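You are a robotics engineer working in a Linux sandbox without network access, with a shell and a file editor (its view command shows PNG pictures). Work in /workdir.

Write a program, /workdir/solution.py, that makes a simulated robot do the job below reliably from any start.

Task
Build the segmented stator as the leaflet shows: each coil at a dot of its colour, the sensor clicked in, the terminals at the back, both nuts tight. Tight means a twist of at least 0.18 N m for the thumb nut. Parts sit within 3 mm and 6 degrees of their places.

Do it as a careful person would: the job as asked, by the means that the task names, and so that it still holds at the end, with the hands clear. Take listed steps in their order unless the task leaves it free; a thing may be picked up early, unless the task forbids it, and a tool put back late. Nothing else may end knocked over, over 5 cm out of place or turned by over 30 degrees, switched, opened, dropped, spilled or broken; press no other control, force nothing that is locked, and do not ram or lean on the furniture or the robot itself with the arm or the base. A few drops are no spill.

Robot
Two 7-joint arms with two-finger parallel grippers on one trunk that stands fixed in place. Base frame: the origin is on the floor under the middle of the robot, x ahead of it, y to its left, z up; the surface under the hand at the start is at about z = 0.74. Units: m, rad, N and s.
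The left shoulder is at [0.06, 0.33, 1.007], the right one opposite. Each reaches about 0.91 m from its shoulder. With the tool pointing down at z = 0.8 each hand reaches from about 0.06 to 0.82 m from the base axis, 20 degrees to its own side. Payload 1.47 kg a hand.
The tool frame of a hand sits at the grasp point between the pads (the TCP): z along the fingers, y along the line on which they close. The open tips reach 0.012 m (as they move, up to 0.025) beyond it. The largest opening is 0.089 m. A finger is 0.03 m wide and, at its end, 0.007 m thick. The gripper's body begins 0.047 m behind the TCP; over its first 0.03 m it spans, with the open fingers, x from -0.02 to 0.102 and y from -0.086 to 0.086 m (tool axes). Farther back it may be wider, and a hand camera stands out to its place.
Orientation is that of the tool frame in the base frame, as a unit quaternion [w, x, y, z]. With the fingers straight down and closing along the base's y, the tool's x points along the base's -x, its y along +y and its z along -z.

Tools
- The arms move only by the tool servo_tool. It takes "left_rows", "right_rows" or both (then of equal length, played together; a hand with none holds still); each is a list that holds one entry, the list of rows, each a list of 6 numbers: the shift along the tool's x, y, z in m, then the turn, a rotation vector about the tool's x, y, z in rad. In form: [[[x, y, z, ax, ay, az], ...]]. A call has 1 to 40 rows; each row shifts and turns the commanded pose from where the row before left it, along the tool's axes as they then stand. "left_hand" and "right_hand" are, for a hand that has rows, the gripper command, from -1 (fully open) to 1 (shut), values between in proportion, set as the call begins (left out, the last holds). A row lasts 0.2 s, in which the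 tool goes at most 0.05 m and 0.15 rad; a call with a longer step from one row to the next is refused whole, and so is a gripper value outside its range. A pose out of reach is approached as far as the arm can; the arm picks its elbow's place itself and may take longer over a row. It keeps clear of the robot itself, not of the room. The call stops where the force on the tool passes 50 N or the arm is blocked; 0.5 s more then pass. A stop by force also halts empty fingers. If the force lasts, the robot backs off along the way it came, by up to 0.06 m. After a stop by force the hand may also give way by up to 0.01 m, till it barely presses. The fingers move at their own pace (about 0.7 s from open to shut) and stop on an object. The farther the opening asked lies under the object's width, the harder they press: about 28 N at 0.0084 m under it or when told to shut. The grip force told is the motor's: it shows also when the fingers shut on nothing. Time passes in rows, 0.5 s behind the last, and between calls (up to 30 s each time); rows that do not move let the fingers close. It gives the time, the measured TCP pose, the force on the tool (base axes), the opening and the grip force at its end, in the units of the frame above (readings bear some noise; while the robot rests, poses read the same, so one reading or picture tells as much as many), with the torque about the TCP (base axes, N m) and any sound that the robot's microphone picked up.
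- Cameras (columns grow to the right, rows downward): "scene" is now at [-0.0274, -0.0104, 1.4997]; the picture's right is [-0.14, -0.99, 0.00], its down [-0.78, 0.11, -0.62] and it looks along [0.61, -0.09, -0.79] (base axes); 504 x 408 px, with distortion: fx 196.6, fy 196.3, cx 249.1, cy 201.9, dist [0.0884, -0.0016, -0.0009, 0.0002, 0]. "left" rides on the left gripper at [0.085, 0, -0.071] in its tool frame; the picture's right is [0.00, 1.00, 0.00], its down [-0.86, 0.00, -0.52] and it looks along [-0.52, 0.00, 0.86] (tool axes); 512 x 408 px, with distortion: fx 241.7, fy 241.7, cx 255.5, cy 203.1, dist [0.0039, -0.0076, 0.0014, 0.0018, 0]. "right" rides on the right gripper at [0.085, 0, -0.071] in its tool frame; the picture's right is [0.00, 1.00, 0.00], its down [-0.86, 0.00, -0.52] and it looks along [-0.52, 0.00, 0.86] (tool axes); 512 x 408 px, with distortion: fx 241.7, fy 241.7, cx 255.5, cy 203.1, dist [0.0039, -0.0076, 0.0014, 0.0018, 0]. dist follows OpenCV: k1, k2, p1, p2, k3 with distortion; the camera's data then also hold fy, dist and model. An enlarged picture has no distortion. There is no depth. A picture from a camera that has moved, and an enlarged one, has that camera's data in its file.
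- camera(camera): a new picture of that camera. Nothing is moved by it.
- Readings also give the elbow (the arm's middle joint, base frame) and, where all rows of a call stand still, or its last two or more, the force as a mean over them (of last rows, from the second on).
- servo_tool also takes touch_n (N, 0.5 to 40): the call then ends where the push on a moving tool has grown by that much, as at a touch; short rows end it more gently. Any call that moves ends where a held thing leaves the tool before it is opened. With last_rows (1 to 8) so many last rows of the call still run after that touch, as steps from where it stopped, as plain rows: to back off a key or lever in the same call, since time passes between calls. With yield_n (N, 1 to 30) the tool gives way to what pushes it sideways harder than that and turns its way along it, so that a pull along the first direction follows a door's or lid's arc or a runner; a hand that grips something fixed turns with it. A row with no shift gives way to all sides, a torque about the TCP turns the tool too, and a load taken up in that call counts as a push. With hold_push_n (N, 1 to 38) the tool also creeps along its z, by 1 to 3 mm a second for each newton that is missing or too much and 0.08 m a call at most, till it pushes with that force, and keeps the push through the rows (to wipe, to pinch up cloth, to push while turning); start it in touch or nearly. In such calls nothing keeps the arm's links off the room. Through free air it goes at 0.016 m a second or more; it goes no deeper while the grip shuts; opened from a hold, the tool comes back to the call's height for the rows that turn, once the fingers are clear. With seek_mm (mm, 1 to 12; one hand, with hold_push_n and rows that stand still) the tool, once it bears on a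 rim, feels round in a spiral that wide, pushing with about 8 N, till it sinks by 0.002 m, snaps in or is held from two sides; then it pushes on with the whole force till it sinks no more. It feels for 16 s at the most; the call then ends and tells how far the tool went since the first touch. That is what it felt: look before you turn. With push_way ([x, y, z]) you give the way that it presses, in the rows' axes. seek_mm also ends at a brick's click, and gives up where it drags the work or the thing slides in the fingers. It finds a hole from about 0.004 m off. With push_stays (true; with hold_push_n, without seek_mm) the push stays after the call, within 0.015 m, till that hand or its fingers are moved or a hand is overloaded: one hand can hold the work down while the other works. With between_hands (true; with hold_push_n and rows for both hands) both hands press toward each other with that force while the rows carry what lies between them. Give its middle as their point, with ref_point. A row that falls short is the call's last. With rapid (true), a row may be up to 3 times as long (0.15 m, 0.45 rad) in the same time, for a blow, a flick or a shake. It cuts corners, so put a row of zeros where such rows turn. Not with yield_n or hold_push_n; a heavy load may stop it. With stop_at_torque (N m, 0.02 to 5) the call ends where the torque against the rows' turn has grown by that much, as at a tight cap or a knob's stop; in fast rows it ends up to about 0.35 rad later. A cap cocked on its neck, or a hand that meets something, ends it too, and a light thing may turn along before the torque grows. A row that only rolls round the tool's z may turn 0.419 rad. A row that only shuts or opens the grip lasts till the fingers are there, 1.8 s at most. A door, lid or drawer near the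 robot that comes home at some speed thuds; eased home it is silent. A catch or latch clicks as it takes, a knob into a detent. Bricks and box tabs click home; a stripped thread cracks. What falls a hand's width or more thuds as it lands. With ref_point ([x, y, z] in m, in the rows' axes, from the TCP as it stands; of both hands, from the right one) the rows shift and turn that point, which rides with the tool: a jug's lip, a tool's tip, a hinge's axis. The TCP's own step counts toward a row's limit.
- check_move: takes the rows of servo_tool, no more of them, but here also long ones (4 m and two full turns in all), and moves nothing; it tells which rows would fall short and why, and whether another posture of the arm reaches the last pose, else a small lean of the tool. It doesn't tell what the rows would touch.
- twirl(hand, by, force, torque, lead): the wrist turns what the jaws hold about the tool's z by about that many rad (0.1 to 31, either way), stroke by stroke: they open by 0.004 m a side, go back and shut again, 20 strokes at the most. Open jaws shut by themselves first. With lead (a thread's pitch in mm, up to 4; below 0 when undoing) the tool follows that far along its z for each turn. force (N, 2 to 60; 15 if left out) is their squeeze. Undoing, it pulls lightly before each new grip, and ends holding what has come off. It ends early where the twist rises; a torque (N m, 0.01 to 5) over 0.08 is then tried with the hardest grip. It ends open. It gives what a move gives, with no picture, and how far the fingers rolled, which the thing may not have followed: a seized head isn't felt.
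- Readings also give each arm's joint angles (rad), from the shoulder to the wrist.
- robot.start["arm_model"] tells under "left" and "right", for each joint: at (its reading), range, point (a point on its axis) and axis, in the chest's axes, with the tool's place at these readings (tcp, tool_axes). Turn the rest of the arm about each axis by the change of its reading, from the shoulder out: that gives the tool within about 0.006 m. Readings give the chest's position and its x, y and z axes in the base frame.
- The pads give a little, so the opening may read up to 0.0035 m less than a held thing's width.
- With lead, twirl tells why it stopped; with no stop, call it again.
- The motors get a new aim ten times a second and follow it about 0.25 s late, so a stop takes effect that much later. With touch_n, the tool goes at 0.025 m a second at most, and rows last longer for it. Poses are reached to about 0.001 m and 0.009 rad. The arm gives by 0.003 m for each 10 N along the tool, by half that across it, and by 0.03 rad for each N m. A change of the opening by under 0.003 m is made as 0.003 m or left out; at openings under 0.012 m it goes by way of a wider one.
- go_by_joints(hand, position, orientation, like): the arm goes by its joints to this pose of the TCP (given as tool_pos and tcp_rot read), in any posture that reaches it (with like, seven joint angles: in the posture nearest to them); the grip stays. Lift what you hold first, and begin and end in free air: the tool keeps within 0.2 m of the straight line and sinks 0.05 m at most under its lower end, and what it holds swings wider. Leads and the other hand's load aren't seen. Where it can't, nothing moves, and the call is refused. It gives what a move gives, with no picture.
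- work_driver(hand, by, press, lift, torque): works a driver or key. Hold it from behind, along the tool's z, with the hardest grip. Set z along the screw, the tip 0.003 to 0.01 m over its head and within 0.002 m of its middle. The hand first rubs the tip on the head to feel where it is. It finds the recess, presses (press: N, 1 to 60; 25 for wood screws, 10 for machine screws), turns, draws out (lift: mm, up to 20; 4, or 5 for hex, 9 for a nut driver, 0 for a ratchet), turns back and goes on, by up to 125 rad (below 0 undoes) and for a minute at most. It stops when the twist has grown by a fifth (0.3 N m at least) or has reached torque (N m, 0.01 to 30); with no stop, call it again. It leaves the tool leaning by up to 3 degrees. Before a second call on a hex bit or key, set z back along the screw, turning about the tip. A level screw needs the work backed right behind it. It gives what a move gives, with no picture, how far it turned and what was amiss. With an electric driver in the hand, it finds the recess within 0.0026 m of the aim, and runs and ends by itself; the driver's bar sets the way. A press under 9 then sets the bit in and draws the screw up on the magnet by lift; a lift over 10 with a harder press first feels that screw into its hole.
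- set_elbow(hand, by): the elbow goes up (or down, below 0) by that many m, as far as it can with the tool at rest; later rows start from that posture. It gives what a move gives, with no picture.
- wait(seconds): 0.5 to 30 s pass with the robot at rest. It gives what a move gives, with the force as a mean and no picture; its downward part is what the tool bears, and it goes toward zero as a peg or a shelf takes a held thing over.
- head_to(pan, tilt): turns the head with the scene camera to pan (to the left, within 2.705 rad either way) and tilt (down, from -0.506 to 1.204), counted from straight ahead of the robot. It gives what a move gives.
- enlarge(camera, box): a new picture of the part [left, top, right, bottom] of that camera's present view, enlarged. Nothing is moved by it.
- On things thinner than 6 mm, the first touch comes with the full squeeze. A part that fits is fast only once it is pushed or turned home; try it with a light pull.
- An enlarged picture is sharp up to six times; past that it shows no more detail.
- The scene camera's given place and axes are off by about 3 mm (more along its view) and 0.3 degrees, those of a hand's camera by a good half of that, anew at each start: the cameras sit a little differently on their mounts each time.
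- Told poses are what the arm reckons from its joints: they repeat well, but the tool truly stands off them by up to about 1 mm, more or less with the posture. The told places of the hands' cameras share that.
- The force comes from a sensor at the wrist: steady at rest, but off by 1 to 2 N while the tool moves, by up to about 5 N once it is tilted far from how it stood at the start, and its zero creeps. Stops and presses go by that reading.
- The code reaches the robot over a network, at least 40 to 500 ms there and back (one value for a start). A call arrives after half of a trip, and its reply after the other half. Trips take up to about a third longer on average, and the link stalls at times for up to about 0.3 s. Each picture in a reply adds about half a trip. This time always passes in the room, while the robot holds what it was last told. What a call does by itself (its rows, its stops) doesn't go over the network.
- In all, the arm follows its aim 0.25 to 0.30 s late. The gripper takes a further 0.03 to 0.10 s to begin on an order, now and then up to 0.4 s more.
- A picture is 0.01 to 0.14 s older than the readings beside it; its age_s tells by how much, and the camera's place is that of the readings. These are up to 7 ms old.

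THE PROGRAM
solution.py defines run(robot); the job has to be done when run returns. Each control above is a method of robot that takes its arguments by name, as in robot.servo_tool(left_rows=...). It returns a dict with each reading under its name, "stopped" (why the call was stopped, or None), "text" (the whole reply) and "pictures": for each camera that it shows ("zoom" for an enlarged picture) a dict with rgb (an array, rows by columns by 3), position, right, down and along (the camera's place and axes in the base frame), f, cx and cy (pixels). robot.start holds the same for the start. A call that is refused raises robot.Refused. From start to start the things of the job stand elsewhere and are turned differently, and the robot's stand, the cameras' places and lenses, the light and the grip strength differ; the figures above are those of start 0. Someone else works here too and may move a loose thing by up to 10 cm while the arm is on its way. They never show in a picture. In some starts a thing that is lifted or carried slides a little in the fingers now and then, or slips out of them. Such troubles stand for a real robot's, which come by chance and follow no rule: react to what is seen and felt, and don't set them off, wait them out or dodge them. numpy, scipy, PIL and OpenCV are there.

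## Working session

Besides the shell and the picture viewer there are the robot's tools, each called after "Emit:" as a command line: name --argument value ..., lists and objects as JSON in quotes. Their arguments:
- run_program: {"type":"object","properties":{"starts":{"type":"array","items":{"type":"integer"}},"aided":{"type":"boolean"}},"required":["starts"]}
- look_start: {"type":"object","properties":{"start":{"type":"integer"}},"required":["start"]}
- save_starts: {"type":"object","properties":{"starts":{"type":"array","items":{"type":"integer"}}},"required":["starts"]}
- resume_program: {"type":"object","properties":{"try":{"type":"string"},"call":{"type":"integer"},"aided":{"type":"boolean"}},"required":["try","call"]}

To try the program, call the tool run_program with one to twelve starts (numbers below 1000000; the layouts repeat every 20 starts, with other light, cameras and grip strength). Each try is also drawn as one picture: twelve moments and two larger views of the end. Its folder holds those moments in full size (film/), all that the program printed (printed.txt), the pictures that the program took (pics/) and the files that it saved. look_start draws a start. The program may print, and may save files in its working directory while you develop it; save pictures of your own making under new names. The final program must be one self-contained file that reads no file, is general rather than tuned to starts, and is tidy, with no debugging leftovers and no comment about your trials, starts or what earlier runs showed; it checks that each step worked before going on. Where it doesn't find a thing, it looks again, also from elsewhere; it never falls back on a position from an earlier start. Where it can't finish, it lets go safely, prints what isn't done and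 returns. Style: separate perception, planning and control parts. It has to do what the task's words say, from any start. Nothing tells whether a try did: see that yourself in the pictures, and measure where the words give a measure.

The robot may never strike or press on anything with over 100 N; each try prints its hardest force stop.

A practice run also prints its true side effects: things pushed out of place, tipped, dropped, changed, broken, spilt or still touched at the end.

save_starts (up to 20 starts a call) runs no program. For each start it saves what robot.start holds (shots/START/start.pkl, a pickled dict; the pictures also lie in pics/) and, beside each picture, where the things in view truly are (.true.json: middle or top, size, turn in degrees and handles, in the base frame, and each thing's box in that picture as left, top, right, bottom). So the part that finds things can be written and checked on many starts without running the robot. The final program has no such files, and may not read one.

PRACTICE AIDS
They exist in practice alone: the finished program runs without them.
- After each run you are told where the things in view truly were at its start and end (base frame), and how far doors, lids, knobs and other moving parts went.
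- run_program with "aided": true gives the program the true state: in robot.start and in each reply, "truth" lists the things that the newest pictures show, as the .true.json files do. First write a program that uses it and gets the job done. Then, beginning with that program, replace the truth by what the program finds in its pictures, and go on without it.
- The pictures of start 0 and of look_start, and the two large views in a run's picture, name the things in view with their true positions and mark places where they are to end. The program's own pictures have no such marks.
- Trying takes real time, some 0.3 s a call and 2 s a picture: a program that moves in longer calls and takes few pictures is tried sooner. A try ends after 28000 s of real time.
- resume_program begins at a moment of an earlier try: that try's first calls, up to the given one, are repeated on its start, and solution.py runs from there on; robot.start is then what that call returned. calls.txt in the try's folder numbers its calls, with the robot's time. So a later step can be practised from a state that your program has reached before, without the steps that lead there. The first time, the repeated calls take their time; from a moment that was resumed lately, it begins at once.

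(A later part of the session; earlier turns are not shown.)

```bash
cd /workdir; cat src/h_job.py
```

```text
# =============================================================================
# The job
# =============================================================================

PARKS = {"left": level((0.25, 0.66, 1.08), -0.3) @ DOWN, "right": level((0.25, -0.66, 1.08), 0.3) @ DOWN}
# How many moves one part may take, and how far round a place a search looks.
MOVES, SEARCHED = 20, 0.17
# The twist that the nuts get, in N m, and their height when they nearly bear.
TIGHT, SNUG = 0.26, RING_TOPS["grey"] + NUT_FOOT + 0.3 * MM
# Where a thing is tried at its seat, in units of the seat's play; it is sighted anew before each group.
NUDGES = np.array([[(0, 0), (0, 0), (1, 0), (-1, 0)], [(0, 0), (0, 1), (0, -1), (0, 0)], [(1, 1), (-1, -1), (1, -1), (-1, 1)]])


class Builder:
    def __init__(self, robot):
        self.link = Link(robot)
        self.arms = {name: Arm(self.link, name) for name in ("right", "left")}
        self.bench = Bench()
        self.planner = Planner(self.bench, {name: arm.kinematics for name, arm in self.arms.items()})
        self.arm = self.arms["right"]
        self.lost_at = None
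        self.nuts = {}

    # ----- getting about

    def arm_names(self):
        return sorted(self.arms, key=lambda name: name != self.arm.name)

    def cruising(self, tool, width):
        return self.planner.cruising(self.arm.name, tool, width, self.arm.held)

    def rise(self):
        """Lifts the hand, and what it holds, straight up over everything."""
        arm = self.arm
        above = self.cruising(arm.aim, arm.width)
        if arm.held:
            above, = self.planner.carrying([above], arm.held)
        lift = above[2, 3] - arm.aim[2, 3]
        if lift > 2 * MM:
            arm.go(raised(arm.aim, min(8 * MM, lift / 4)), raised(arm.aim, lift / 2), above)

    def repose(self, target):
        """Takes the empty hand to a pose by the joints if that way is clear; an arm that is awry goes higher to clear it."""
        arm = self.arm
        for lift in (0, 0.05, 0.1) if arm.awry else (0,):
            if lift:
                arm.move(raised(arm.aim, 0.05))
            if self.planner.passes_high(arm.name, arm.joints, raised(target, lift), arm.width) and arm.repose(raised(target, lift)):
                return not lift
        return False

    def go_to(self, target, width=None):
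        """Rises and takes the empty hand to a pose in free air: far by the joints, else at an even height."""
        arm = self.arm
        self.rise()
        far = norm(target[:3, 3] - arm.aim[:3, 3]) > 0.1 or norm(turn_of(inv(arm.aim) @ target)) > 0.6
        if arm.held or not (far or arm.awry) or not self.repose(target):
            arm.swing_to(target, width)
        elif width is not None and abs(width - arm.width) > 3 * MM:
            arm.set_fingers(width)

    def carry_over(self, tool):
        """Carries the held thing, low but over everything, until the hand is over a pose; gently if it could roll."""
        arm = self.arm
        self.rise()
        arm.swing(self.planner.route(arm.name, arm.aim, arm.joints[6], tool, arm.held), step=0.02 if arm.held.kind.round else 0.048)

    def use(self, name):
        """Makes an arm the one at work, with the other one out of its way."""
        if self.arm.name != name:
            self.go_to(PARKS[self.arm.name], WIDE_OPEN)
            self.arm = self.arms[name]
        if self.arm.housing is not None:
            self.bench.housing = self.arm.housing

    def views_from(self, poses, points=None, margin=0.0):
        """The views from those of some poses that the hand gets to."""
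        for tool in poses:
            try:
                self.go_to(tool, WIDE_OPEN)
            except Trouble as trouble:
                print(f"Leaving out a view: {trouble}.")
            else:
                yield self.arm.look(points, margin)

    def overlook(self, point, distance=0.3, choice=0):
        """A wide view of a point from over it, by whichever arm gets there; or None."""
        for pitches, name in itertools.product(((0.54, 0.25), (0.0, -0.3)), self.arm_names()):
            arm = self.arms[name]
            poses = list(self.planner.viewpoints(name, arm.mount, point, distance, pitches))[choice:]
            if poses and (arm.housing is not None or arm is self.arm):
                self.use(name)
                return next(self.views_from(poses), None)
        return None

    def look_round(self, point, distance, half):
        """Views from several sides of what lies round a point, by the arm that gets round it best."""
        poses = {name: self.planner.views_round(name, self.arms[name].mount, point, distance, 4) for name in self.arm_names()}
        spans = {name: sum(apart(a, b) for a, b in itertools.combinations(each, 2)) for name, each in poses.items()}
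        self.use(max(spans, key=lambda name: spans[name] * (1.5 if name == self.arm.name else 1)))
        return list(self.views_from(poses[self.arm.name], point + circle(half)))

    # ----- getting to know the bench

    def find_the_housing(self):
        rim_z = ROUGH_TABLE_Z + RIM_HEIGHT
        for choice, x, y in itertools.product(range(2), (0.52, 0.36, 0.68), (-0.12, -0.4, 0.15)):
            view = self.overlook(np.array([x, y, rim_z]), 0.32, choice)
            self.bench.housing = view and find_housing(view, view.ahead(rim_z))
            if self.bench.housing is not None:
                return
        raise Trouble("the housing was not found")

    def touch_housing(self):
        """The rim's height by a light touch on the mandrel, or None if that is out of reach."""
        arm, top = self.arm, carry(self.bench.housing, MANDREL_TOP * UP)
        tool = next(self.planner.downright(arm.name, top, arm.aim, 0), None)
        if tool is None:
            return None
        self.go_to(self.cruising(tool, 0), 0)
        arm.go(raised(tool, 12 * MM))
        left = arm.feel(raised(tool, -8 * MM), 3)
        return self.bench.housing[2, 3] + left - 8 * MM if left > MM else None

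    def calibrate(self):
        """Finds the housing as the arm at work reckons it, and how its camera sits and sees colours."""
        arm, bench = self.arm, self.bench
        views, rough = [], []
        for view in self.views_from(self.planner.calibration_poses(arm.name, arm.mount, 6), carry(bench.housing, circle(0.075)), 0.01):
            frame = find_housing(view, bench.housing, 0.085, 0.7 * MM)
            if frame is not None:
                views.append(view)
                rough.append(level(frame[:3, 3], yaw_of(bench.housing) + wrap(12 * (yaw_of(frame) - yaw_of(bench.housing))) / 12))
        if len(views) < 2:
            raise Trouble(f"the {arm.name} camera did not see the housing's dots")
        arm.gains = table_gains(arm.look(), bench.housing)
        for view in views:
            view.correct(np.eye(4), arm.gains)
        if not bench.dots:
            back = face_back(views, rough)
            rough = [frame @ back for frame in rough]
            bench.dots = read_dots(views, rough)
        sightings = [(view, dot_pixels(view, frame, bench.dots)) for view, frame in zip(views, rough)]
        bench.housing = level(np.r_[np.mean(rough, axis=0)[:2, 3], bench.housing[2, 3]], yaw_of(rough[0]))
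        rim_z = self.touch_housing()
        start = raised(bench.housing, 0 if rim_z is None else rim_z - bench.housing[2, 3])
        slack = [0.01, 0.01, 1.0 * MM if rim_z is None else 0.1 * MM, 0.1]
        arm.housing, arm.correction, misfit = fit_housing(sightings, start, slack, [1.5 * MM] * 3 + [0.003] * 3)
        log("cal", arm.name, arm.housing[:3, 3], yaw_of(arm.housing) / DEG, rim_z, arm.correction[:3, 3] / MM, turn_of(arm.correction) / DEG, arm.gains, misfit / MM, [len(p) for _, p in sightings], bench.dots)
        if misfit > 1.0 * MM:
            raise Trouble(f"the {arm.name} camera's views of the housing don't agree")
        bench.housing = arm.housing

    def survey(self, offsets):
        for offset in offsets:
            view = self.overlook(carry(self.bench.housing, (*offset, -RIM_HEIGHT)))
            if view:
                self.bench.note_bare(view)
                self.bench.search(view)

    def prepare(self):
        for name, tool in (("left", PARKS["left"]), ("right", level((0.36, -0.2, 1.06), -0.6) @ DOWN)):
            if not self.arms[name].repose(tool):
                self.arms[name].swing_to(tool)
        self.find_the_housing()
        self.calibrate()
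        self.survey([(0.0, -0.25), (0.08, -0.47), (-0.03, -0.52), (-0.17, -0.5), (-0.17, -0.25), (-0.17, 0.0)])
        self.use("left")
        self.calibrate()
        self.survey([(0.0, 0.22), (-0.16, 0.26)])
        for t in self.bench.things: log(t.kind.name, t.frame, t.support)

    def search_for_ring(self, kind, views, centre):
        for widest in (10 * DEG, 80 * DEG):
            thing = find_leaning_ring(views, kind, centre, SEARCHED, widest) if self.bench.missing(kind) else None
            if thing:
                log("found", kind.name, thing.frame, thing.support)
                self.bench.add(thing, 0.5)

    def search_for_small(self, kind, views, centre):
        """Goes close to the spots of a kind's paint that belong to nothing known."""
        bench, tried = self.bench, []
        while bench.missing(kind) and len(tried) < 4:
            spots = paint_spots(views, kind.paint, centre, SEARCHED, bench.painted_points(kind.paint))
            spot = next((spot for spot in spots if all(norm((spot - each)[:2]) > 0.03 for each in tried)), None)
            if spot is None:
                return
            tried.append(spot)
            close = self.look_round(spot, 0.2, 0.06)
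            spots = paint_spots(close, kind.paint, np.r_[spot[:2], centre[2]], 0.06, bench.painted_points(kind.paint)) if close else []
            for view in close:
                view.screens += bench.screens(spot)
            if len(spots):
                thing = find_fallen_small(close, kind, spots)
                log("found", kind.name, thing.frame, thing.support, spot)
                bench.add(thing, 0.45)

    def find(self, kind):
        """Looks for a missing thing round where one was lost, then all over the bench, and for what else has moved there."""
        bench = self.bench
        known = len(bench.loose(kind))
        places = [] if self.lost_at is None else [self.lost_at + (x, y, 0) for x, y in ((0, 0), (0, -0.14), (0, 0.14), (-0.12, 0), (0.12, 0))]
        places += [carry(bench.housing, (x, y, 0)) for y in (-0.48, -0.24, 0.0, 0.3) for x in (0.04, -0.17)]
        for place in places:
            centre = np.r_[place[:2], bench.table_z]
            views = self.look_round(centre + 0.02 * UP, 0.28, SEARCHED)
            if len(views) < 2:
                continue
            bench.note_bare(max(views, key=lambda view: -view.camera[2, 2]))
            for each in dict.fromkeys([kind] + bench.check(views, centre, SEARCHED)):
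                (self.search_for_ring if each.hollow else self.search_for_small)(each, views, centre)
            if len(bench.loose(kind)) > known or not bench.missing(kind):
                return
        if not bench.loose(kind):
            raise Trouble(f"no {kind.name} was found")

    # ----- taking a thing and putting it down

    def choose(self, kind, seat):
        """The thing of a kind to take next and the plan for it; if none has room, a neighbour that is in the way."""
        bench, arms = self.bench, self.arm_names()
        things = sorted(bench.loose(kind), key=lambda thing: thing.tries // 3 + apart(thing.frame, bench.housing))
        others = sorted((thing for thing in bench.things if thing is not things[0] and apart(thing.frame, things[0].frame) < 0.1),
                        key=lambda thing: apart(thing.frame, things[0].frame))
        choices = itertools.chain(((thing, self.planner.plan(thing, seat, arms)) for thing in things),
                                  ((thing, self.planner.clearing(thing, arms)) for thing in others))
        for thing, plan in choices:
            if plan:
                return thing, plan
        self.lose(things[0])
        raise Trouble(f"no hand has room to take the {kind.name}")

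    def lose(self, thing):
        """Forgets a thing, so that it is looked for anew."""
        self.bench.forget(thing)
        self.lost_at = thing.frame[:3, 3]

    def inspect(self, thing, plan):
        """Looks at a thing from beside and from over its grasp, to know exactly how it lies."""
        arm, bench = self.arm, self.bench
        views = []
        for tool in self.planner.inspection_poses(arm.name, arm.mount, thing, plan):
            self.go_to(tool, plan.opening)
            views.append(arm.look(thing.points, 0.035 if thing.kind.round else 0.02))
            views[-1].screens += bench.screens(thing.frame[:3, 3], thing)
        fit = locate(views, thing)
        log("seen", thing.kind.name, fit.frame, fit.support, (fit.frame[:3, 3] - thing.frame[:3, 3]) / MM)
        if fit.support < 0.45:
            self.lose(thing)
            raise Trouble(f"the {thing.kind.name} is no longer where it was seen")
        thing.frame, thing.support = bench.settled(thing.kind, sighted(views, thing.kind, fit).frame), fit.support
        if thing.kind.round or tilt_of(thing.frame) > 20 * DEG:
            post = find_post(views, bench.table_z, thing.frame[:3, 3])
            log("post", post)
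            if post is not None and (thing.kind is SENSOR or apart(post, thing.frame) > 12 * MM):
                bench.post = post

    def grip(self, thing, plan):
        arm, kind, grasp = self.arm, thing.kind, plan.grasp
        tool = thing.frame @ grasp.tool
        self.go_to(self.cruising(tool, plan.opening), plan.opening)
        before, top = tool @ shift(z=-10 * MM), max(self.bench.table_z + 0.066, thing.points[:, 2].max() + 0.008)
        arm.go(raised(before, max(5 * MM, top - hand_bottom(before, plan.opening))))
        left = arm.feel(tool, 4, [before] if tool[2, 2] > -0.98 else [])
        thing.tries += 1
        self.bench.misses.append(tool)
        if left > grasp.spare:
            raise Trouble(f"the fingers met something {left / MM:.0f} mm over their place at the {kind.name}")
        arm.set_fingers(0)
        log("grip", kind.name, arm.name, grasp.cost, plan.cost, "left", left / MM, "width", arm.width / MM, arm.read("wrist_force"), arm.read("joint angles"))
        if not -4.5 * MM < arm.width - grasp.width < 2.5 * MM:
            width = arm.width
            arm.set_fingers(plan.opening)
            raise Trouble(f"the fingers closed to {width / MM:.0f} mm at the {kind.name}")
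        in_tool = inv(arm.pose) @ thing.frame
        in_tool[1, 3] = inv(grasp.tool)[1, 3]
        arm.held = Held(kind, in_tool, grasp.width)
        self.bench.misses.pop()
        self.bench.take(thing)
        self.rise()

    def pick(self, kind, seat):
        """Takes a loose thing of a kind, or one in its way, and gives the seat that it can be brought to in this grasp."""
        inspected = None
        for _ in range(5):
            thing, plan = self.choose(kind, seat())
            if inspected == (thing, plan.arm):
                self.grip(thing, plan)
                return plan.seat
            self.use(plan.arm)
            self.inspect(thing, plan)
            inspected = (thing, plan.arm)
        raise Trouble(f"neither hand settles on a {kind.name}")

    def placing(self, seat):
        """The best pose for the held thing in a seat, and the height over it to let go at."""
        arm = self.arm
        ways = [(cost + 0.2 * abs(arm.kinematics.solve(frame @ inv(arm.held.in_tool))[6] - arm.joints[6]), height, frame)
                for frame, height, cost in self.planner.placings(arm.name, arm.held, seat, leeway=0.03)]
        if not ways:
            raise Trouble(f"the {arm.held.kind.name} can't be put in place as it is held")
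        _, height, frame = min(ways, key=lambda way: way[0])
        return frame, height

    def sight(self, final):
        """Measures how the thing sits in the hand, and gives the shift of the housing as seen from here."""
        arm, bench, held = self.arm, self.bench, self.arm.held
        points = carry(arm.pose @ held.in_tool, held.kind.shape.points)
        view = arm.look(np.vstack([points, dot_places(bench.housing)]) if final else points, 0.008)
        expected = view.tool @ held.in_tool
        fit = confirm_held_sensor(view, expected) if held.kind is SENSOR else locate_held(view, held.kind, expected)
        log("held", fit.support, ((inv(view.tool) @ fit.frame)[:3, 3] - held.in_tool[:3, 3]) / MM, turn_of(inv(view.tool) @ fit.frame @ inv(held.in_tool)) / DEG, arm.width / MM, arm.read("joint angles"))
        if fit.support > 0.35:
            held.in_tool = inv(view.tool) @ fit.frame
        elif final:
            raise Trouble(f"the {held.kind.name} is not seen as it should be between the fingers")
        pixels = dot_pixels(view, bench.housing, bench.dots) if final else {}
        if len(pixels) < 3:
            return np.eye(4)
        seen, _, misfit = fit_housing([(view, pixels)], bench.housing, [0.6 * MM, 0.6 * MM, 0.3 * MM, 0.004])
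        log("dots", len(pixels), (seen - bench.housing)[:3, 3] / MM, (yaw_of(seen) - yaw_of(bench.housing)) / DEG, misfit / MM)
        return seen @ inv(bench.housing) if misfit < 0.5 * MM else np.eye(4)

    def put(self, seat):
        """Lowers the held thing into a seat, a little aside where it catches, and gives its pose there."""
        arm, held = self.arm, self.arm.held
        frame, height = self.placing(seat)
        seat, left = replace(seat, frames=[frame]), np.inf
        self.carry_over(frame @ inv(held.in_tool))
        for nudges in NUDGES:
            arm.go(raised(frame @ inv(held.in_tool), seat.entry + 8 * MM + held.sag))
            offset = self.sight(seat.final)
            height = self.placing(seat)[1]
            for nudge in nudges:
                tool = offset @ frame @ shift(*seat.play * nudge) @ inv(held.in_tool)
                arm.go(raised(tool, seat.entry + 4 * MM))
                creeping = [raised(tool, each) for each in seat.entry + np.arange(3, -5, -1) * MM if each > height]
                last, left = left, arm.feel(raised(tool, height or -MM), 5, creeping)
                log("put", seat.play * nudge / MM, "height", height / MM, "left", left / MM, arm.read("wrist_force"), (arm.pose - tool)[:2, 3] / MM)
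                if left < 3 * MM or (left < seat.proud and abs(left - last) < 2 * MM):
                    return frame
        raise Trouble(f"the {held.kind.name} stops {left / MM:.0f} mm short of its place")

    def let_go(self):
        arm = self.arm
        if arm.held:
            arm.set_fingers(arm.held.width + RELEASE)
            arm.held = None

    def lay_down(self, seat):
        """Puts the held thing on the bench."""
        kind = self.arm.held.kind
        frame = self.put(seat)
        self.let_go()
        self.bench.things.append(Thing(kind, frame, 1.0))

    def free_the_hand(self):
        """After a trouble: notes where a thing has left the fingers, or puts it on a bare place."""
        arm = self.arm
        if arm.held and not arm.grips:
            self.lost_at, arm.held = carry(arm.pose, arm.held.in_tool[:3, 3]), None
        self.rise()
        if arm.held:
            seat = self.planner.place_aside(arm.name, arm.aim, arm.held)
            if seat is None:
                raise Trouble(f"there is no place to put the {arm.held.kind.name} down")
            self.lay_down(seat)

    def bring(self, kind, seat):
        """Makes the next move that gets a thing of a kind nearer to its seat, and gives its pose once it is there."""
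        self.free_the_hand()
        if self.bench.missing(kind):
            self.find(kind)
        for thing in self.bench.loose(kind):
            frame = None if thing.tries else seat().holding(thing)
            if frame is not None:
                self.bench.forget(thing)
                return frame
        target = self.pick(kind, seat)
        return self.put(target) if target.final else self.lay_down(target)

    def install(self, kind, seat, finish):
        """Brings a thing of a kind to a seat, by way of the bench if need be, and starts afresh after a trouble.

        `seat` gives the seat as the arm at work reckons it, and `finish` lets
        go of the thing there and makes sure of it.
        """
        troubles = []
        for arm in self.arms.values():
            arm.kinematics.barred.clear()
        for _ in range(MOVES):
            try:
                frame = self.bring(kind, seat)
                if frame is not None:
                    self.lost_at = frame[:3, 3]
                    finish(frame)
                    self.bench.seated.append((kind, inv(self.bench.housing) @ frame))
                    return
            except Trouble as trouble:
                log("TROUBLE", trouble)
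                troubles.append(str(trouble))
                if troubles[-4:] == [str(trouble)] * 4 and "left the fingers" not in str(trouble):
                    break
                print(f"Trying again: {trouble}.")
        raise Trouble(f"the {kind.name} could not be fitted ({', '.join(dict.fromkeys(troubles))})")

    def press(self, point, force):
        """Presses down on a point with the shut fingers, and gives how far over it they ended."""
        arm = self.arm
        points = self.bench.obstacles()
        points = points[points[:, 2] > point[2] + MM]
        tool = next((tool for tool in self.planner.downright(arm.name, point, arm.aim, 0) if clearance(tool, 0, points) > 2 * MM), None)
        if tool is None:
            raise Trouble(f"the {arm.name} hand has no room to press")
        above = raised(tool, 18 * MM)
        arm.go(raised(arm.aim, max(0, above[2, 3] - arm.aim[2, 3]) + 5 * MM))
        if norm(turn_of(inv(arm.aim) @ tool)) > 0.1 or apart(arm.aim, tool) > 0.02:
            self.go_to(self.cruising(tool, 0), 0)
        arm.go(above, width=0, rest=2)
        beyond = force * GIVE
        left = arm.feel(raised(tool, -beyond), force) - beyond
        log("press", left / MM, arm.read("wrist_force"), self.link.heard)
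        return left

    def look_at_seated(self, kind, frame):
        """How a thing that was just let go sits, as seen from over it."""
        self.rise()
        view = self.arm.look(carry(frame, kind.shape.points), 0.01)
        fit = refine([view], kind.shape, kind.paint, frame, [2 * MM] * 3 + [0.03] * 3)
        log("seated", kind.name, fit.support, inv(frame) @ fit.frame)
        return sighted([view], kind, fit)

    def unseat(self, kind, frame, why):
        """Notes a thing that does not sit right as loose, to be taken again."""
        self.bench.things.append(Thing(kind, frame, 0.6, tries=1))
        raise Trouble(f"the {kind.name} {why}")

    # ----- the leaflet's steps

    def seat(self, in_housing, yaws=(0.0,), **measures):
        return lambda: Seat([self.bench.housing @ in_housing @ spin(z=yaw) for yaw in yaws], **measures)

    def fit_coil(self, slot):
        kind = COILS[self.bench.dots[slot]]

        def finish(frame):
            self.let_go()
            for force in (6, 15):
                left = self.press(carry(frame, COIL_HALF * UP), force)
                if abs(left) < 1.5 * MM:
                    return
                if left < 0:
                    raise Trouble(f"the {kind.name} is not felt in its slot")
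            self.unseat(kind, raised(frame, left), f"stands {left / MM:.0f} mm too high")

        in_housing = spin(z=SLOT_ANGLES[slot]) @ shift(COIL_RADIUS, 0, PLATE_TOP + COIL_HALF)
        self.install(kind, self.seat(in_housing, entry=2 * COIL_HALF, drop=11 * MM), finish)

    def fit_sensor(self):
        def finish(frame):
            self.let_go()
            self.link.heard.clear()
            for force in (28, 36):
                left = self.press(carry(frame, SENSOR_HALF * UP), force)
                if left < -3 * MM:
                    raise Trouble("the sensor is not felt in its socket")
                if left < 1.5 * MM and any("snap" in sound or "click" in sound for sound in self.link.heard):
                    return
            if left > 0.7 * MM:
                self.unseat(SENSOR, raised(frame, left), "does not click in")

        measures = dict(play=1.5 * MM, entry=SENSOR_TIP - SENSOR_HALF, drop=6 * MM, proud=8 * MM)
        self.install(SENSOR, self.seat(level(SOCKET + SENSOR_HALF * UP), all_round(30 * DEG), **measures), finish)

    def fit_ring(self, colour):
        kind = RINGS[colour]

        def finish(frame):
            self.let_go()
            seen = self.look_at_seated(kind, frame)
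            off = inv(frame) @ seen.frame
            if seen.support < 0.35:
                raise Trouble(f"the {kind.name} is not seen on the studs")
            if norm(off[:3, 3]) > 3 * MM or norm(turn_of(off)) > 3 * DEG:
                self.unseat(kind, seen.frame, "does not lie right on the studs")

        top = RING_TOPS[colour]
        yaws = [0.0] if colour in TERMINALS else [0.0, np.pi]
        self.install(kind, self.seat(shift(z=top), yaws, entry=STUD_TOP - top + RING_THICKNESS[colour], drop=3 * MM), finish)

    def nut_height(self, frame):
        """The height of a nut over the housing's rim, seen from where the hand stands."""
        fit = locate_on_stud(self.arm.look(carry(frame, NUT.shape.points), 0.025), frame)
        log("nut", (fit.frame[2, 3] - self.bench.housing[2, 3]) / MM, fit.support)
        if fit.support < 0.5:
            raise Trouble("the thumb nut is not seen on its stud")
        return fit.frame[2, 3] - self.bench.housing[2, 3]

    def reach_round_nut(self, frame):
        """Brings the fingers round a nut on its stud, unless they are there."""
        arm, opening = self.arm, 2 * NUT_RADIUS + 12 * MM
        tool = next(self.planner.downright(arm.name, carry(frame, -3 * MM * UP), arm.aim, opening), None)
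        if tool is None:
            raise Trouble(f"the {arm.name} hand can't reach the thumb nut")
        if not arm.held and norm((arm.pose - tool)[:3, 3]) > 5 * MM:
            self.go_to(self.cruising(tool, opening), opening)
            arm.go(raised(tool, 20 * MM))
            if arm.feel(tool, 4) > 3 * MM:
                raise Trouble("the fingers don't get round the thumb nut")

    def start_nut(self, side):
        """Runs a nut down until it nearly bears; tightened alone, it would tip the rings."""
        def finish(frame):
            self.reach_round_nut(frame)
            height = THREAD_START
            for _ in range(6):
                stuck = self.arm.twirl(min(20, 2 * np.pi * (height - SNUG) / THREAD_PITCH), TIGHT)
                height = self.nut_height(raised(frame, height - THREAD_START))
                if height < SNUG + (1.0 if stuck else 0.4) * MM:
                    self.nuts[side] = (self.arm.name, raised(frame, height - THREAD_START))
                    return
            self.unseat(NUT, raised(frame, height - THREAD_START), "does not run down its stud")

        self.install(NUT, self.seat(shift(0, side * STUD_RADIUS, THREAD_START), all_round(30 * DEG), entry=5 * MM, drop=0), finish)

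    def tighten_nut(self, side):
        name, frame = self.nuts[side]
        self.use(name)
        self.reach_round_nut(frame)
        if not any(self.arm.twirl(12, TIGHT) for _ in range(3)):
            raise Trouble("the thumb nut does not get tight")
        if self.nut_height(frame) > SNUG + 1.0 * MM:
            raise Trouble("the thumb nut is tight before it bears on the grey ring")

    def steps(self):
        """The leaflet's steps in their order, each with its name."""
        for colour in COILS:
            for slot in [slot for slot, dot in enumerate(self.bench.dots) if dot == colour]:
                yield f"{colour} coil in slot {slot + 1}", partial(self.fit_coil, slot)
        yield "sensor", self.fit_sensor
        for colour in RINGS:
            yield f"{colour} ring", partial(self.fit_ring, colour)
        yield "left thumb nut", partial(self.start_nut, 1)
        yield "right thumb nut", partial(self.start_nut, -1)
        yield "tightening the right nut", partial(self.tighten_nut, -1)
        yield "tightening the left nut", partial(self.tighten_nut, 1)
        yield "checking the right nut", partial(self.tighten_nut, -1)

    def stand_back(self):
        """Puts down what is still held and takes the hand away."""
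        for step in (self.free_the_hand, self.free_the_hand, lambda: self.go_to(PARKS[self.arm.name])):
            try:
                step()
            except Trouble as trouble:
                print(f"While standing back: {trouble}.")


def run(robot):
    builder = Builder(robot)
    to_do = {"the whole stator": None}
    try:
        builder.prepare()
        to_do = dict(builder.steps())
        for name in list(to_do):
            log("STEP", name, builder)
            to_do[name]()
            del to_do[name]
    except Trouble as trouble:
        print(f"Stopped: {trouble}.")
    builder.stand_back()
    print(f"Not done: {', '.join(to_do)}." if to_do else "The stator is built.")
```

```bash
cd /workdir; cat src/d_find.py
```

```text
def contrast(views, shape, paint, frame, shifts=np.zeros((1, 3))):
    """Of a pose's shifts, the one whose outline lies best on the views' edges, with its score from 0 to 1."""
    scores = np.zeros(len(shifts))
    for view in views:
        _, pixels, across = outline(view, shape, frame, paint not in PAINTS)
        if len(pixels) < 12:
            continue
        thin = slice(None, None, 1 + len(pixels) // 200)
        offsets = view.project(frame[:3, 3] + shifts) - view.project(frame[:3, 3])
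        middles, image = pixels[thin] + offsets[:, None], view.field(paint)
        reach = max(1.0, 0.8 * MM / view.pixel_size(frame[:3, 3]))
        drop = sample(image, middles - reach * across[thin]) - sample(image, middles + reach * across[thin])
        drop = drop if paint in PAINTS else norm(drop, axis=-1)
        scores += np.tanh(drop / 25).mean(axis=1) / len(views)
    return scores.max(), shift(*shifts[scores.argmax()]) @ frame


def overlap(views, shape, paint, frame, shifts=np.zeros((1, 3))):
    """Of a pose's shifts, the one whose skin covers most of the views' paint and least else, with that area as its score."""
    scores = np.zeros(len(shifts))
    for view in views:
        eye = carry(inv(frame), view.eye)
        places, normals = shape.skin[:, :3], shape.skin[:, 3:]
        slants = np.sum(unit(eye - places) * normals, axis=1)
        seen = np.flatnonzero(slants > 0.1)
        seen = seen[~hidden_by(shape.solids, eye, places[seen] + 0.1 * MM * normals[seen])]
        offsets = view.project(frame[:3, 3] + shifts) - view.project(frame[:3, 3])
        scores += sample(view.mask(paint), view.project(carry(frame, places[seen])) + offsets[:, None]) @ slants[seen]
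    return max(scores.max(), 0.0), shift(*shifts[scores.argmax()]) @ frame


def best_fit(views, kind, frames, shifts, slack, tries=3, measure=contrast):
    """The best fit that grows from any of several guesses."""
    ranked = sorted((measure(views, kind.shape, kind.paint, frame, shifts) for frame in frames), key=lambda guess: -guess[0])
    fits = [refine(views, kind.shape, kind.paint, frame, slack, 2 * MM) for _, frame in ranked[:tries]]
    return max(fits, key=lambda fit: fit.support * measure(views, kind.shape, kind.paint, fit.frame)[0])


def commonest_paint(colours, paints, least=0.5):
    shares = {paint: painted(colours[None], paint).mean() for paint in paints}
    paint = max(shares, key=shares.get)
    return paint if shares[paint] > least else None


def dot_places(housing):
    return carry(housing, circle(DOT_RADIUS, 0, 12))


def find_housing(view, near, half=0.39, step=1.5 * MM):
    """The housing by its ring of twelve dots, its yaw known up to a twelfth of a turn; or None."""
    plan = view.map(level(near[:3, 3]), half, step)
    logs = np.log(plan.rgb + 0.15 * np.median(view.rgb) + 1)
    tints = np.uint8(np.clip(128 + 100 * (logs - logs.mean(axis=2, keepdims=True)), 0, 255))
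    spots = norm(np.float32(tints) - cv2.medianBlur(tints, int(7 * MM / step) * 2 + 1), axis=2)
    spots = cv2.GaussianBlur(np.clip(spots / 12 - 0.3, 0, 1), (0, 0), 1.5 * MM / step)
    found = []
    for yaw in np.arange(-15, 15, 1.5) * DEG:
        points = carry(spin(z=yaw - 7.5 * DEG), circle(DOT_RADIUS, 0, 24))
        score = plan.filtered(spots, points, np.resize([-2.0, 2.0], 24))
        found += [(height, level(place, yaw)) for place, height in plan.peaks(score, 0.43, 0.05)[:1]]
    return max(found, key=lambda each: each[0])[1] if found else None


def face_back(views, housings):
    """The turn by whole slots that puts the sensor's socket at the front of the housing's frame."""
    def socket_score(view, frame):
        hole, boss = (view.colours(carry(frame, circle(radius, 0, 12, SOCKET))).mean(axis=1) for radius in (0.7 * MM, 5.5 * MM))
        return np.percentile(boss, 20) - hole.mean()
    turns = [spin(z=slots * 30 * DEG) for slots in range(-2, 3)]
    return max(turns, key=lambda turn: sum(socket_score(view, frame @ turn) for view, frame in zip(views, housings)))


def table_gains(view, housing):
    """The gains that give the bench round the housing its known colour."""
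    points = carry(housing, lathe(*[(radius, -RIM_HEIGHT) for radius in np.arange(0.125, 0.17, 0.005)], count=90))
    colours = sample(view.raw, view.project(points[view.shows(points)]))
    logs = np.log(colours + 5)
    tints = logs - 0.8 * logs.mean(axis=1, keepdims=True)
    alike = norm(tints[:, None] - tints[None], axis=-1) < 0.04
    warm = tints[:, 0] - tints[:, 2] > np.percentile(tints[:, 0] - tints[:, 2], 35)
    return TABLE_COLOUR / np.median(colours[alike[(alike.sum(axis=1) * warm).argmax()]], axis=0)


def read_dots(views, housings):
    """The colour of each slot's dot."""
    colours = [view.colours(dot_places(frame)[:, None] + circle(MM, 0, 6)) for view, frame in zip(views, housings)]
    dots = [commonest_paint(each, COILS, 0.25) for each in np.concatenate(colours, axis=1)]
    if any(dots.count(paint) != kind.count for paint, kind in COILS.items()):
        raise Trouble(f"the dots read as {dots}")
    return dots


def dot_pixels(view, housing, paints):
    """The slots whose dots a view shows whole, and the pixels of their middles."""
    found = {}
    for slot, (centre, paint) in enumerate(zip(dot_places(housing), paints)):
        border = centre + circle(DOT_SIZE, 0, 20)
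        if not view.shows(border).all():
            continue
        pixels, middle, size = view.project(border), view.project(centre), view.pixel_size(centre)
        across, offset = unit(pixels - middle), np.zeros(2)
        for reach in (2.5 * MM, 1.5 * MM, MM):
            gap, sharpness = find_edges(view, paint, pixels + offset, across, max(2.5, reach / size))
            terms, sharp = np.c_[across, np.ones(len(gap))], sharpness > 15
            change = np.linalg.lstsq(terms[sharp], gap[sharp], rcond=None)[0]
            offset += change[:2]
        if sharp.mean() > 0.9 and np.std(gap - terms @ change) * size < 0.25 * MM and abs(change[2]) * size < 0.6 * MM:
            found[slot] = middle + offset
    return found


def fit_housing(sightings, housing, slack, camera_slack=None):
    """Fits the housing's place and yaw, and with a slack for it the camera's mounting, to views of the dots.

    Gives the housing's pose, the camera's correction and the misfit that is left, in m.
    """
    def unpack(numbers):
        frame = level(housing[:3, 3] + numbers[:3], yaw_of(housing) + numbers[3])
        return frame, pose(numbers[4:7], numbers[7:]) if camera_slack is not None else np.eye(4)

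    def misfits(numbers):
        frame, correction = unpack(numbers)
        places = dot_places(frame)
        return np.concatenate([(view.project(places[slot], view.camera @ correction) - pixel) * view.pixel_size(places[slot])
                               for view, pixels in sightings for slot, pixel in pixels.items()])

    slacks = np.r_[slack, camera_slack if camera_slack is not None else []]

    def residuals(numbers):
        gaps = misfits(numbers) / (0.25 * MM)
        return np.r_[gaps / (1 + (gaps / 3) ** 2) ** 0.25, numbers / slacks]

    numbers = least_squares(residuals, np.zeros(len(slacks)), x_scale=np.minimum(slacks, 0.01)).x
    return *unpack(numbers), np.sqrt(np.mean(misfits(numbers) ** 2))


@dataclass(eq=False)
class Thing:
    """A loose part where it was last seen, and how often it has been tried there."""
    kind: Kind
    frame: np.ndarray
    support: float
    tries: int = 0

    @property
    def points(self):
        return carry(self.frame, self.kind.shape.points)


def upright_first(kind, frame):
    """A round thing's pose with its x as far up as it goes, the side from which it is gripped."""
    return frame @ spin(z=np.arctan2(frame[2, 1], frame[2, 0])) if kind.round else frame


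def fit_ring_near(views, kind, guess, widest_turn=15 * DEG):
    """Draws a ring's hoop onto the views, turns it in its own plane until its ears lie on those seen, and fits the whole."""
    slack = [0.01, 0.01, 0.01, 0.15, 0.15, 0.15]
    for reach in (7 * MM, 4 * MM):
        guess = refine(views, HOOP, kind.paint, guess, slack, reach).frame
    turns = [guess @ spin(z=yaw) for yaw in np.arange(-widest_turn, widest_turn, DEG)]
    return refine(views, kind.shape, kind.paint, max(turns, key=lambda turned: contrast(views, EARS, kind.paint, turned)[0]), slack, 2 * MM)


def paint_share(views, points, paint):
    """The share of some points that the views show in a paint."""
    shown = np.concatenate([painted(view.colours(points[None]), paint)[0][view.shows(points)] for view in views])
    return shown.mean() if len(shown) > 8 else 0.3


def terminal_seen(views, kind, frame):
    """How much of a ring's paint the views show where its terminal belongs, from 0 to 1."""
    sleeve = lathe((4.5 * MM, 0), (3 * MM, 5 * MM), centre=STUD_RADIUS * heading(TERMINALS[kind.paint]), count=10)
    return paint_share(views, carry(frame, sleeve), kind.paint)


def bore_seen(views, frame):
    """How much darker than the brass round it the views show the place where a nut has the mouth of its bore."""
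    score = 0.0
    for view in views:
        facing = unit(carry(inv(frame), view.eye))[2]
        mouth, rim = (carry(frame, circle(radius, NUT_HALF if facing > 0 else -NUT_FOOT, 16)) for radius in (2.2 * MM, 4.6 * MM))
        if view.shows(rim).all():
            score += abs(facing) * np.log((view.colours(rim).mean() + 5) / (view.colours(mouth).mean() + 5))
    return score


def sighted(views, kind, fit):
    """The thing that a fit shows. The sensor's pin, a nut's bore and a ring's terminal tell which way round they lie."""
    frame = fit.frame
    if kind is NUT and abs(frame[2, 2]) > 0.5:
        frame = max(frame, frame @ spin(x=np.pi), key=lambda each: bore_seen(views, each))
    if kind is SENSOR and abs(frame[2, 2]) < 0.7:
        frame = max(frame, frame @ spin(x=np.pi), key=lambda each: contrast(views, PIN, "colour", each)[0])
    if kind.paint in TERMINALS and kind.hollow:
        frame = max(frame, frame @ spin(z=np.pi), key=lambda each: terminal_seen(views, kind, each))
    return Thing(kind, upright_first(kind, frame), fit.support)


def ring_guesses(view, paint, plane, half=0.39, step=1.5 * MM):
    """Where a ring may lie in a plane, by its two circles and the paint between them: scores and poses."""
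    plan = view.map(plane, half, step)
    band = circle((RING_OUTER + RING_INNER) / 2)
    seen = np.maximum(plan.filtered(1.0, band), 0.7)
    filled = plan.filtered(painted(plan.rgb, paint), band) / seen
    if filled.max() < 0.5:
        return []
    along_x, along_y = cv2.Sobel(plan.rgb, -1, 0, 1) / 8, cv2.Sobel(plan.rgb, -1, 1, 0) / 8
    doubled = np.sum((along_x + 1j * along_y) ** 2, axis=2)
    doubled /= np.abs(doubled) + 12
    parts = [cv2.GaussianBlur(np.float32(part), (0, 0), 1.2) for part in (doubled.real, doubled.imag)]
    scores = []
    for radius in (RING_OUTER, RING_INNER):
        points = circle(radius, 0, 180)
        twice = 2 * np.arctan2(points[:, 1], points[:, 0])
        scores.append(plan.filtered(parts[0], points, np.cos(twice)) + plan.filtered(parts[1], points, np.sin(twice)))
    score = np.minimum(*scores) / seen * filled * (filled > 0.5)
    return [(height, pose(place, plane[:3, :3])) for place, height in plan.peaks(score, 0.17, 0.06)]


def fit_ring_to(views, kind, guess):
    """The ring that grows from a guess of its plane and middle."""
    return sighted(views, kind, fit_ring_near(views, kind, guess, 90 * DEG))


def find_flat_rings(view, kind, table_z):
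    guesses = ring_guesses(view, kind.paint, view.ahead(table_z + 14 * MM))
    return [fit_ring_to([view], kind, guess) for _, guess in guesses[:3]]


def find_leaning_ring(views, kind, centre, half, widest):
    """The likeliest ring round a point of the bench that leans by up to an angle, or None."""
    guesses = []
    for turn in tilts(10 * DEG, widest):
        slope = np.sin(tilt_of(turn))
        facing = sorted(views, key=lambda view: -unit(view.eye - centre) @ turn[:3, 2])[:2]
        offsets = np.arange(0.012 - 0.7 * half * slope, 0.11 + 0.7 * half * slope, 0.02)
        for view, offset in itertools.product(facing, offsets):
            guesses += [(score, guess) for score, guess in ring_guesses(view, kind.paint, level(centre) @ turn @ shift(z=offset), half, 2.5 * MM)
                        if -0.015 < guess[2, 3] - centre[2] - RING_OUTER * slope < 0.11]
    chosen = []
    for _, guess in sorted(guesses, key=lambda each: -each[0]):
        if len(chosen) < 12 and all(norm(guess[:3, 2] - other[:3, 2]) > 0.2 or norm((guess - other)[:3, 3]) > 0.012 for other in chosen):
            chosen.append(guess)
    return max((fit_ring_to(views, kind, guess) for guess in chosen), key=lambda thing: thing.support, default=None)


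def find_small(view, kind, floor_z, rests, known):
    """Coils, nuts or the sensor by their paint, leaving out what belongs to things that are known."""
    plan = view.map(view.ahead(floor_z + carry(kind.resting(rests[0], (0, 0, 0), 0), kind.heart)[2]))
    density = cv2.GaussianBlur(np.float32(painted(plan.rgb, kind.paint) & plan.seen), (0, 0), 4.5 * MM / plan.step)
    span = np.arange(-8, 8.1, 1.0) * MM
    taken = [view.project(points) for points in known]
    things = []
    for place, _ in plan.peaks(density, 0.25, 0.02)[:24]:
        pixel, size = view.project(place), view.pixel_size(place)
        if any(norm(pixels - pixel, axis=1).min() * size < 4 * MM for pixels in taken):
            continue
        guesses = []
        for rest in rests:
            endless = kind.round and abs(rest[2, 2]) > 0.99
            for yaw in [0.0] if endless else all_round(15 * DEG):
                frame = kind.resting(rest, (0, 0, floor_z), yaw)
                heart = carry(frame, kind.heart)
                guesses.append(shift(*(view.on_level(pixel, heart[2]) - heart)) @ frame)
        fit = best_fit([view], kind, guesses, lattice(span, span, [0]), [5 * MM, 5 * MM, 2 * MM, 0.04, 0.04, 0.2])
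        things.append(sighted([view], kind, fit))
        if fit.support > 0.6:
            taken.append(view.project(things[-1].points))
    return things


def paint_spots(views, paint, centre, half, known):
    """Places over a point of the bench where the views agree on a paint that is not that of the known points; the densest first."""
    step, layers, places = 2 * MM, [], []
    for z in np.arange(0, 0.11, step):
        plans = [view.map(level(centre + z * UP), half, step) for view in views]
        votes, voters = sum(painted(plan.rgb, paint) & plan.seen for plan in plans), sum(plan.seen for plan in plans)
        layers.append((votes > 1) * 0.3 ** (voters - votes))
        places.append(plans[0].places)
    agreed, places = np.array(layers), np.array(places)
    cells = places[agreed > 0]
    fresh = sum((KDTree(view.project(known)).query(view.project(cells))[0] * view.pixel_size(cells) > 4 * MM)
                & painted(view.colours(cells[:, None]), paint)[:, 0] for view in views) if len(cells) else 0
    agreed[agreed > 0] *= fresh > 1
    density = ndimage.gaussian_filter(agreed, 5 * MM / step, mode="constant")
    summits = (density > 0.05) & (density == ndimage.maximum_filter(density, 9))
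    return places[summits][np.argsort(-density[summits])]


def find_fallen_small(views, kind, spots):
    """A coil, a nut or the sensor that has its heart at one of the first spots of its paint, however it lies."""
    guesses = []
    for spot in spots[:2]:
        if kind.round:
            turns = tilts(20 * DEG, np.pi)
        else:
            ways = [spot - other for other in spots[:8] if 34 * MM < norm(spot - other) < 56 * MM]
            turns = [turn @ spin(z=roll) for turn in [*map(pointing, ways), *tilts(25 * DEG, 50 * DEG)] for roll in all_round(20 * DEG)]
        guesses += [shift(*(spot - carry(turn, kind.heart))) @ turn for turn in turns]
    span = np.arange(-8, 8.1, 2) * MM
    slack = [5 * MM] * 3 + [0.2] * 3
    frame = best_fit(views, kind, guesses, lattice(span, span, span * 1.25 - 3 * MM), slack, 12, overlap).frame
    return sighted(views, kind, best_fit(views, kind, [frame, frame @ spin(x=np.pi)], np.zeros((1, 3)), slack, 2, overlap))


def locate(views, thing):
    """A thing's exact pose from close views, starting from where it was seen."""
    kind, frame = thing.kind, thing.frame
    span = np.arange(-5, 5.1, 0.7) * MM
    shifts = lattice(span, span, [0])
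    if kind.hollow:
        return fit_ring_near(views, kind, frame)
    turns = [frame[:3, :3]]
    fit = best_fit(views, kind, [frame], shifts, [5 * MM, 5 * MM, 2 * MM, 0.1, 0.1, 0.2])
    if fit.support > 0.75 and not kind.round:
        return fit
    if kind.round:
        turns += [(spin(z=yaw) @ rest)[:3, :3] for rest in kind.rests for yaw in all_round(30 * DEG)[:1 if abs(rest[2, 2]) > 0.99 else None]]
    pixel = views[-1].project(frame[:3, 3])
    guesses = [pose(views[-1].on_level(pixel, frame[2, 3] + rise), turn) for turn in turns for rise in (0, 4 * MM, -4 * MM, 8 * MM)]
    fit = max(fit, best_fit(views, kind, guesses, shifts, [5 * MM] * 3 + [0.2] * 3, 5), key=lambda each: each.support)
    if kind is SENSOR and abs(tilt_of(fit.frame) - 90 * DEG) < 5 * DEG:
        lying = shift(*fit.frame[:3, 3]) @ pointing(fit.frame[:3, 2] * (1, 1, 0))
        return refine(views, kind.shape, kind.paint, lying, [2 * MM] * 3 + [1e-4, 1e-4, 0.05], 2 * MM)
    return fit


def locate_held(view, kind, expected):
    """A held thing's pose; it may have slid along the pads or turned between them, and a ring may have been levered up."""
    if kind.hollow:
        fit = fit_ring_near([view], kind, expected)
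    else:
        fit = refine([view], kind.shape, kind.paint, expected, [1.5 * MM] * 3 + [0.02] * 3, 2 * MM)
    if fit.support > 0.7:
        return fit
    pads, slack = view.tool @ shift(z=20 * MM), [4 * MM] * 3 + [0.1] * 3
    slid = [shift(*view.tool[:3, 2] * slide) @ expected for slide in (0, 3 * MM, 6 * MM)]
    turns = lattice(np.arange(-15, 16, 3) if kind.hollow else [0], np.arange(-30, 31, 3)) * DEG
    turned = [pads @ spin(*turn) @ inv(pads) @ guess for turn in turns for guess in slid]
    shifts = np.arange(-10, 10.1, 0.7)[:, None] * MM * view.tool[:3, 0]
    others = [refine([view], kind.shape, kind.paint, guess, slack, 2 * MM) for guess in slid[1:]]
    other = max(*others, best_fit([view], kind, turned, shifts, slack), key=lambda each: each.support)
    other = fit_ring_near([view], kind, other.frame) if kind.hollow else other
    return other if other.support > fit.support + 0.12 else fit


def confirm_held_sensor(view, expected):
    """One picture does not tell the held sensor's tilt, so the end that faces the camera only bears out its expected pose."""
    fit = locate_held(view, SENSOR, expected)
    end = SENSOR_HALF * UP * (1 if unit(carry(inv(expected), view.eye))[2] > 0.5 else -1)
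    gap = norm(view.project(carry(fit.frame, end)) - view.project(carry(expected, end))) * view.pixel_size(expected[:3, 3])
    return Fit(expected, fit.support * (gap < 2.5 * MM))


def locate_on_stud(view, expected):
    """A nut's pose on its stud, where only its height is in doubt."""
    slack = [0.4 * MM, 0.4 * MM, 3 * MM] + [0.001] * 3
    return max((refine([view], NUT.shape, NUT.paint, raised(expected, rise), slack) for rise in (0, 2.5 * MM, -2.5 * MM)),
               key=lambda fit: fit.support)


def find_post(views, table_z, near):
    """The sensor's holder, a grey post with a dark hole, if it stands near a place."""
    scores = []
    for view in views:
        plan = view.map(level((*near[:2], table_z + POST_HEIGHT)), 0.06, 0.5 * MM)
        grey = np.log(plan.rgb.min(axis=2) + 10)
        sectors = [plan.filtered(grey, circle(5 * MM, 0, 5, (0, 0), angle, angle + np.pi / 3)) for angle in all_round(np.pi / 3)]
        dark = np.log(plan.rgb.max(axis=2) + 10)
        scores.append(cv2.dilate(np.min(sectors, axis=0) - plan.filtered(dark, circle(MM, 0, 8)), np.ones((5, 5))))
    summits = plan.peaks(cv2.GaussianBlur(np.min(scores, axis=0), (0, 0), 2), 0.4, 0.02)
    return level(summits[0][0]) if summits else None


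CELL = 5 * MM


class Bench:
    """What is known of the bench: the housing, the parts in it, the loose things, free places and grasps that missed."""

    def __init__(self):
        self.housing = None
        self.dots = []
        self.seated = []
        self.things = []
        self.vacated = []
        self.misses = []
        self.post = None
        self.cells = lattice(0.1 + CELL * np.arange(170), -0.9 + CELL * np.arange(320), [0]).reshape(170, 320, 3)
        self.bare = np.zeros(self.cells.shape[:2], bool)

    @property
    def table_z(self):
        return ROUGH_TABLE_Z if self.housing is None else self.housing[2, 3] - RIM_HEIGHT

    def parts(self, without=None):
        """The kind and pose of each part, in the housing or loose."""
        seated = [(kind, self.housing @ frame) for kind, frame in self.seated]
        return seated + [(thing.kind, thing.frame) for thing in self.things if thing is not without]

    def obstacles(self, without=None):
        shapes = [(HOUSING, self.housing)] + [(kind.shape, frame) for kind, frame in self.parts(without)]
        shapes += [] if self.post is None else [(POST, self.post)]
        return np.vstack([carry(frame, shape.points) for shape, frame in shapes])

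    def cells_of(self, points):
        """The index of the cells under some points."""
        cells = np.round((points[:, :2] - self.cells[0, 0, :2]) / CELL).astype(int)
        return tuple(np.clip(cells, 0, np.array(self.bare.shape) - 1).T)

    def heights(self, without=None):
        """For each cell, the height of what is known to stand on it."""
        points, heights = self.obstacles(without), np.zeros(self.bare.shape)
        np.maximum.at(heights, self.cells_of(points), np.maximum(points[:, 2] - self.table_z, MM))
        return heights

    def screens(self, near, without=None):
        """The solids round a place that may hide a thing there."""
        solids = [(planes, self.housing) for planes in HOUSING.solids]
        solids += [(kind.shape.hull, frame) for kind, frame in self.parts(without) if not kind.hollow]
        return [planes @ inv(frame) for planes, frame in solids if norm(frame[:2, 3] - near[:2]) < 0.15]

    def painted_points(self, paint):
        """The points of all that is known to have a paint, or one that may be taken for it."""
        alike = ("yellow", "brass") if paint in ("yellow", "brass") else (paint,)
        return np.vstack([dot_places(self.housing)] + [carry(frame, kind.shape.points) for kind, frame in self.parts() if kind.paint in alike])

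    def loose(self, kind):
        return [thing for thing in self.things if thing.kind is kind]

    def missing(self, kind):
        return kind.count - sum(each is kind for each, _ in self.parts())

    def settled(self, kind, frame):
        """A pose as seen, but not sunk into the bench."""
        return raised(frame, max(0.0, self.table_z - kind.shape.lowest(frame)))

    def forget(self, thing):
        self.things = [each for each in self.things if each is not thing]

    def take(self, thing):
        """Notes that a thing has left its place, which is one to put things down at if it lay well there."""
        self.forget(thing)
        level_and_low = tilt_of(thing.frame) * thing.kind.size < 3 * MM and thing.points[:, 2].min() < self.table_z + 0.02
        if level_and_low and apart(thing.frame, self.housing) > 0.14:
            self.vacated.append(thing)

    def add(self, thing, least=0.55):
        """Keeps a sighting if it is good, in place of a poorer one of the same thing or of one too many."""
        seated = [self.housing @ frame for kind, frame in self.seated if kind is thing.kind]
        if thing.support < least or any(norm((frame - thing.frame)[:3, 3]) < 0.012 for frame in seated):
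            return
        rivals = [each for each in self.loose(thing.kind) if norm((each.frame - thing.frame)[:3, 3]) < 0.015]
        if not rivals and self.missing(thing.kind) <= 0:
            rivals = self.loose(thing.kind)
            if not rivals:
                return
        if rivals:
            weakest = min(rivals, key=lambda each: each.support)
            if weakest.support >= thing.support:
                return
            self.forget(weakest)
        self.things.append(replace(thing, frame=self.settled(thing.kind, thing.frame)))

    def search(self, view):
        """Adds the things that a view from above shows lying in a usual way."""
        for kind in RINGS.values():
            for thing in find_flat_rings(view, kind, self.table_z):
                if apart(thing.frame, self.housing) > 0.02:
                    self.add(thing)
        for kind in (*COILS.values(), SENSOR, NUT):
            built = carry(self.housing, HOUSING.points[norm(HOUSING.points[:, :2], axis=1) < 0.062])
            known = [built] + [thing.points for thing in self.things if thing.kind is not kind]
            for thing in find_small(view, kind, self.table_z + 3 * MM, kind.rests if kind.round else kind.rests[:1], known):
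                self.add(thing)

    def check(self, views, centre, half):
        """Forgets the things round a point that the views no longer show in their places, and gives their kinds."""
        gone = []
        for thing in [thing for thing in self.things if norm(thing.frame[:2, 3] - centre[:2]) < half]:
            fits = [refine([view], thing.kind.shape, thing.kind.paint, thing.frame, [MM] * 3 + [0.02] * 3, 2 * MM)
                    for view in views if view.shows(thing.points).mean() > 0.8]
            log("check", thing.kind.name, thing.frame, np.array([fit.support for fit in fits]))
            if len(fits) > 1 and max(fit.support for fit in fits) < 0.6:
                self.forget(thing)
                gone.append(thing.kind)
        return gone

    def note_bare(self, view):
        places = (self.cells + self.table_z * UP).reshape(-1, 3)
        seen = view.shows(places, 4 * MM) & (norm(places[:, :2] - view.eye[:2], axis=1) < 0.35)
        shades = np.log((view.colours(places[seen]) + 5) / (TABLE_COLOUR + 5))
        self.bare.reshape(-1)[seen] = (np.ptp(shades, axis=1) < 0.12) & (np.abs(shades.mean(axis=1)) < 0.4)
```

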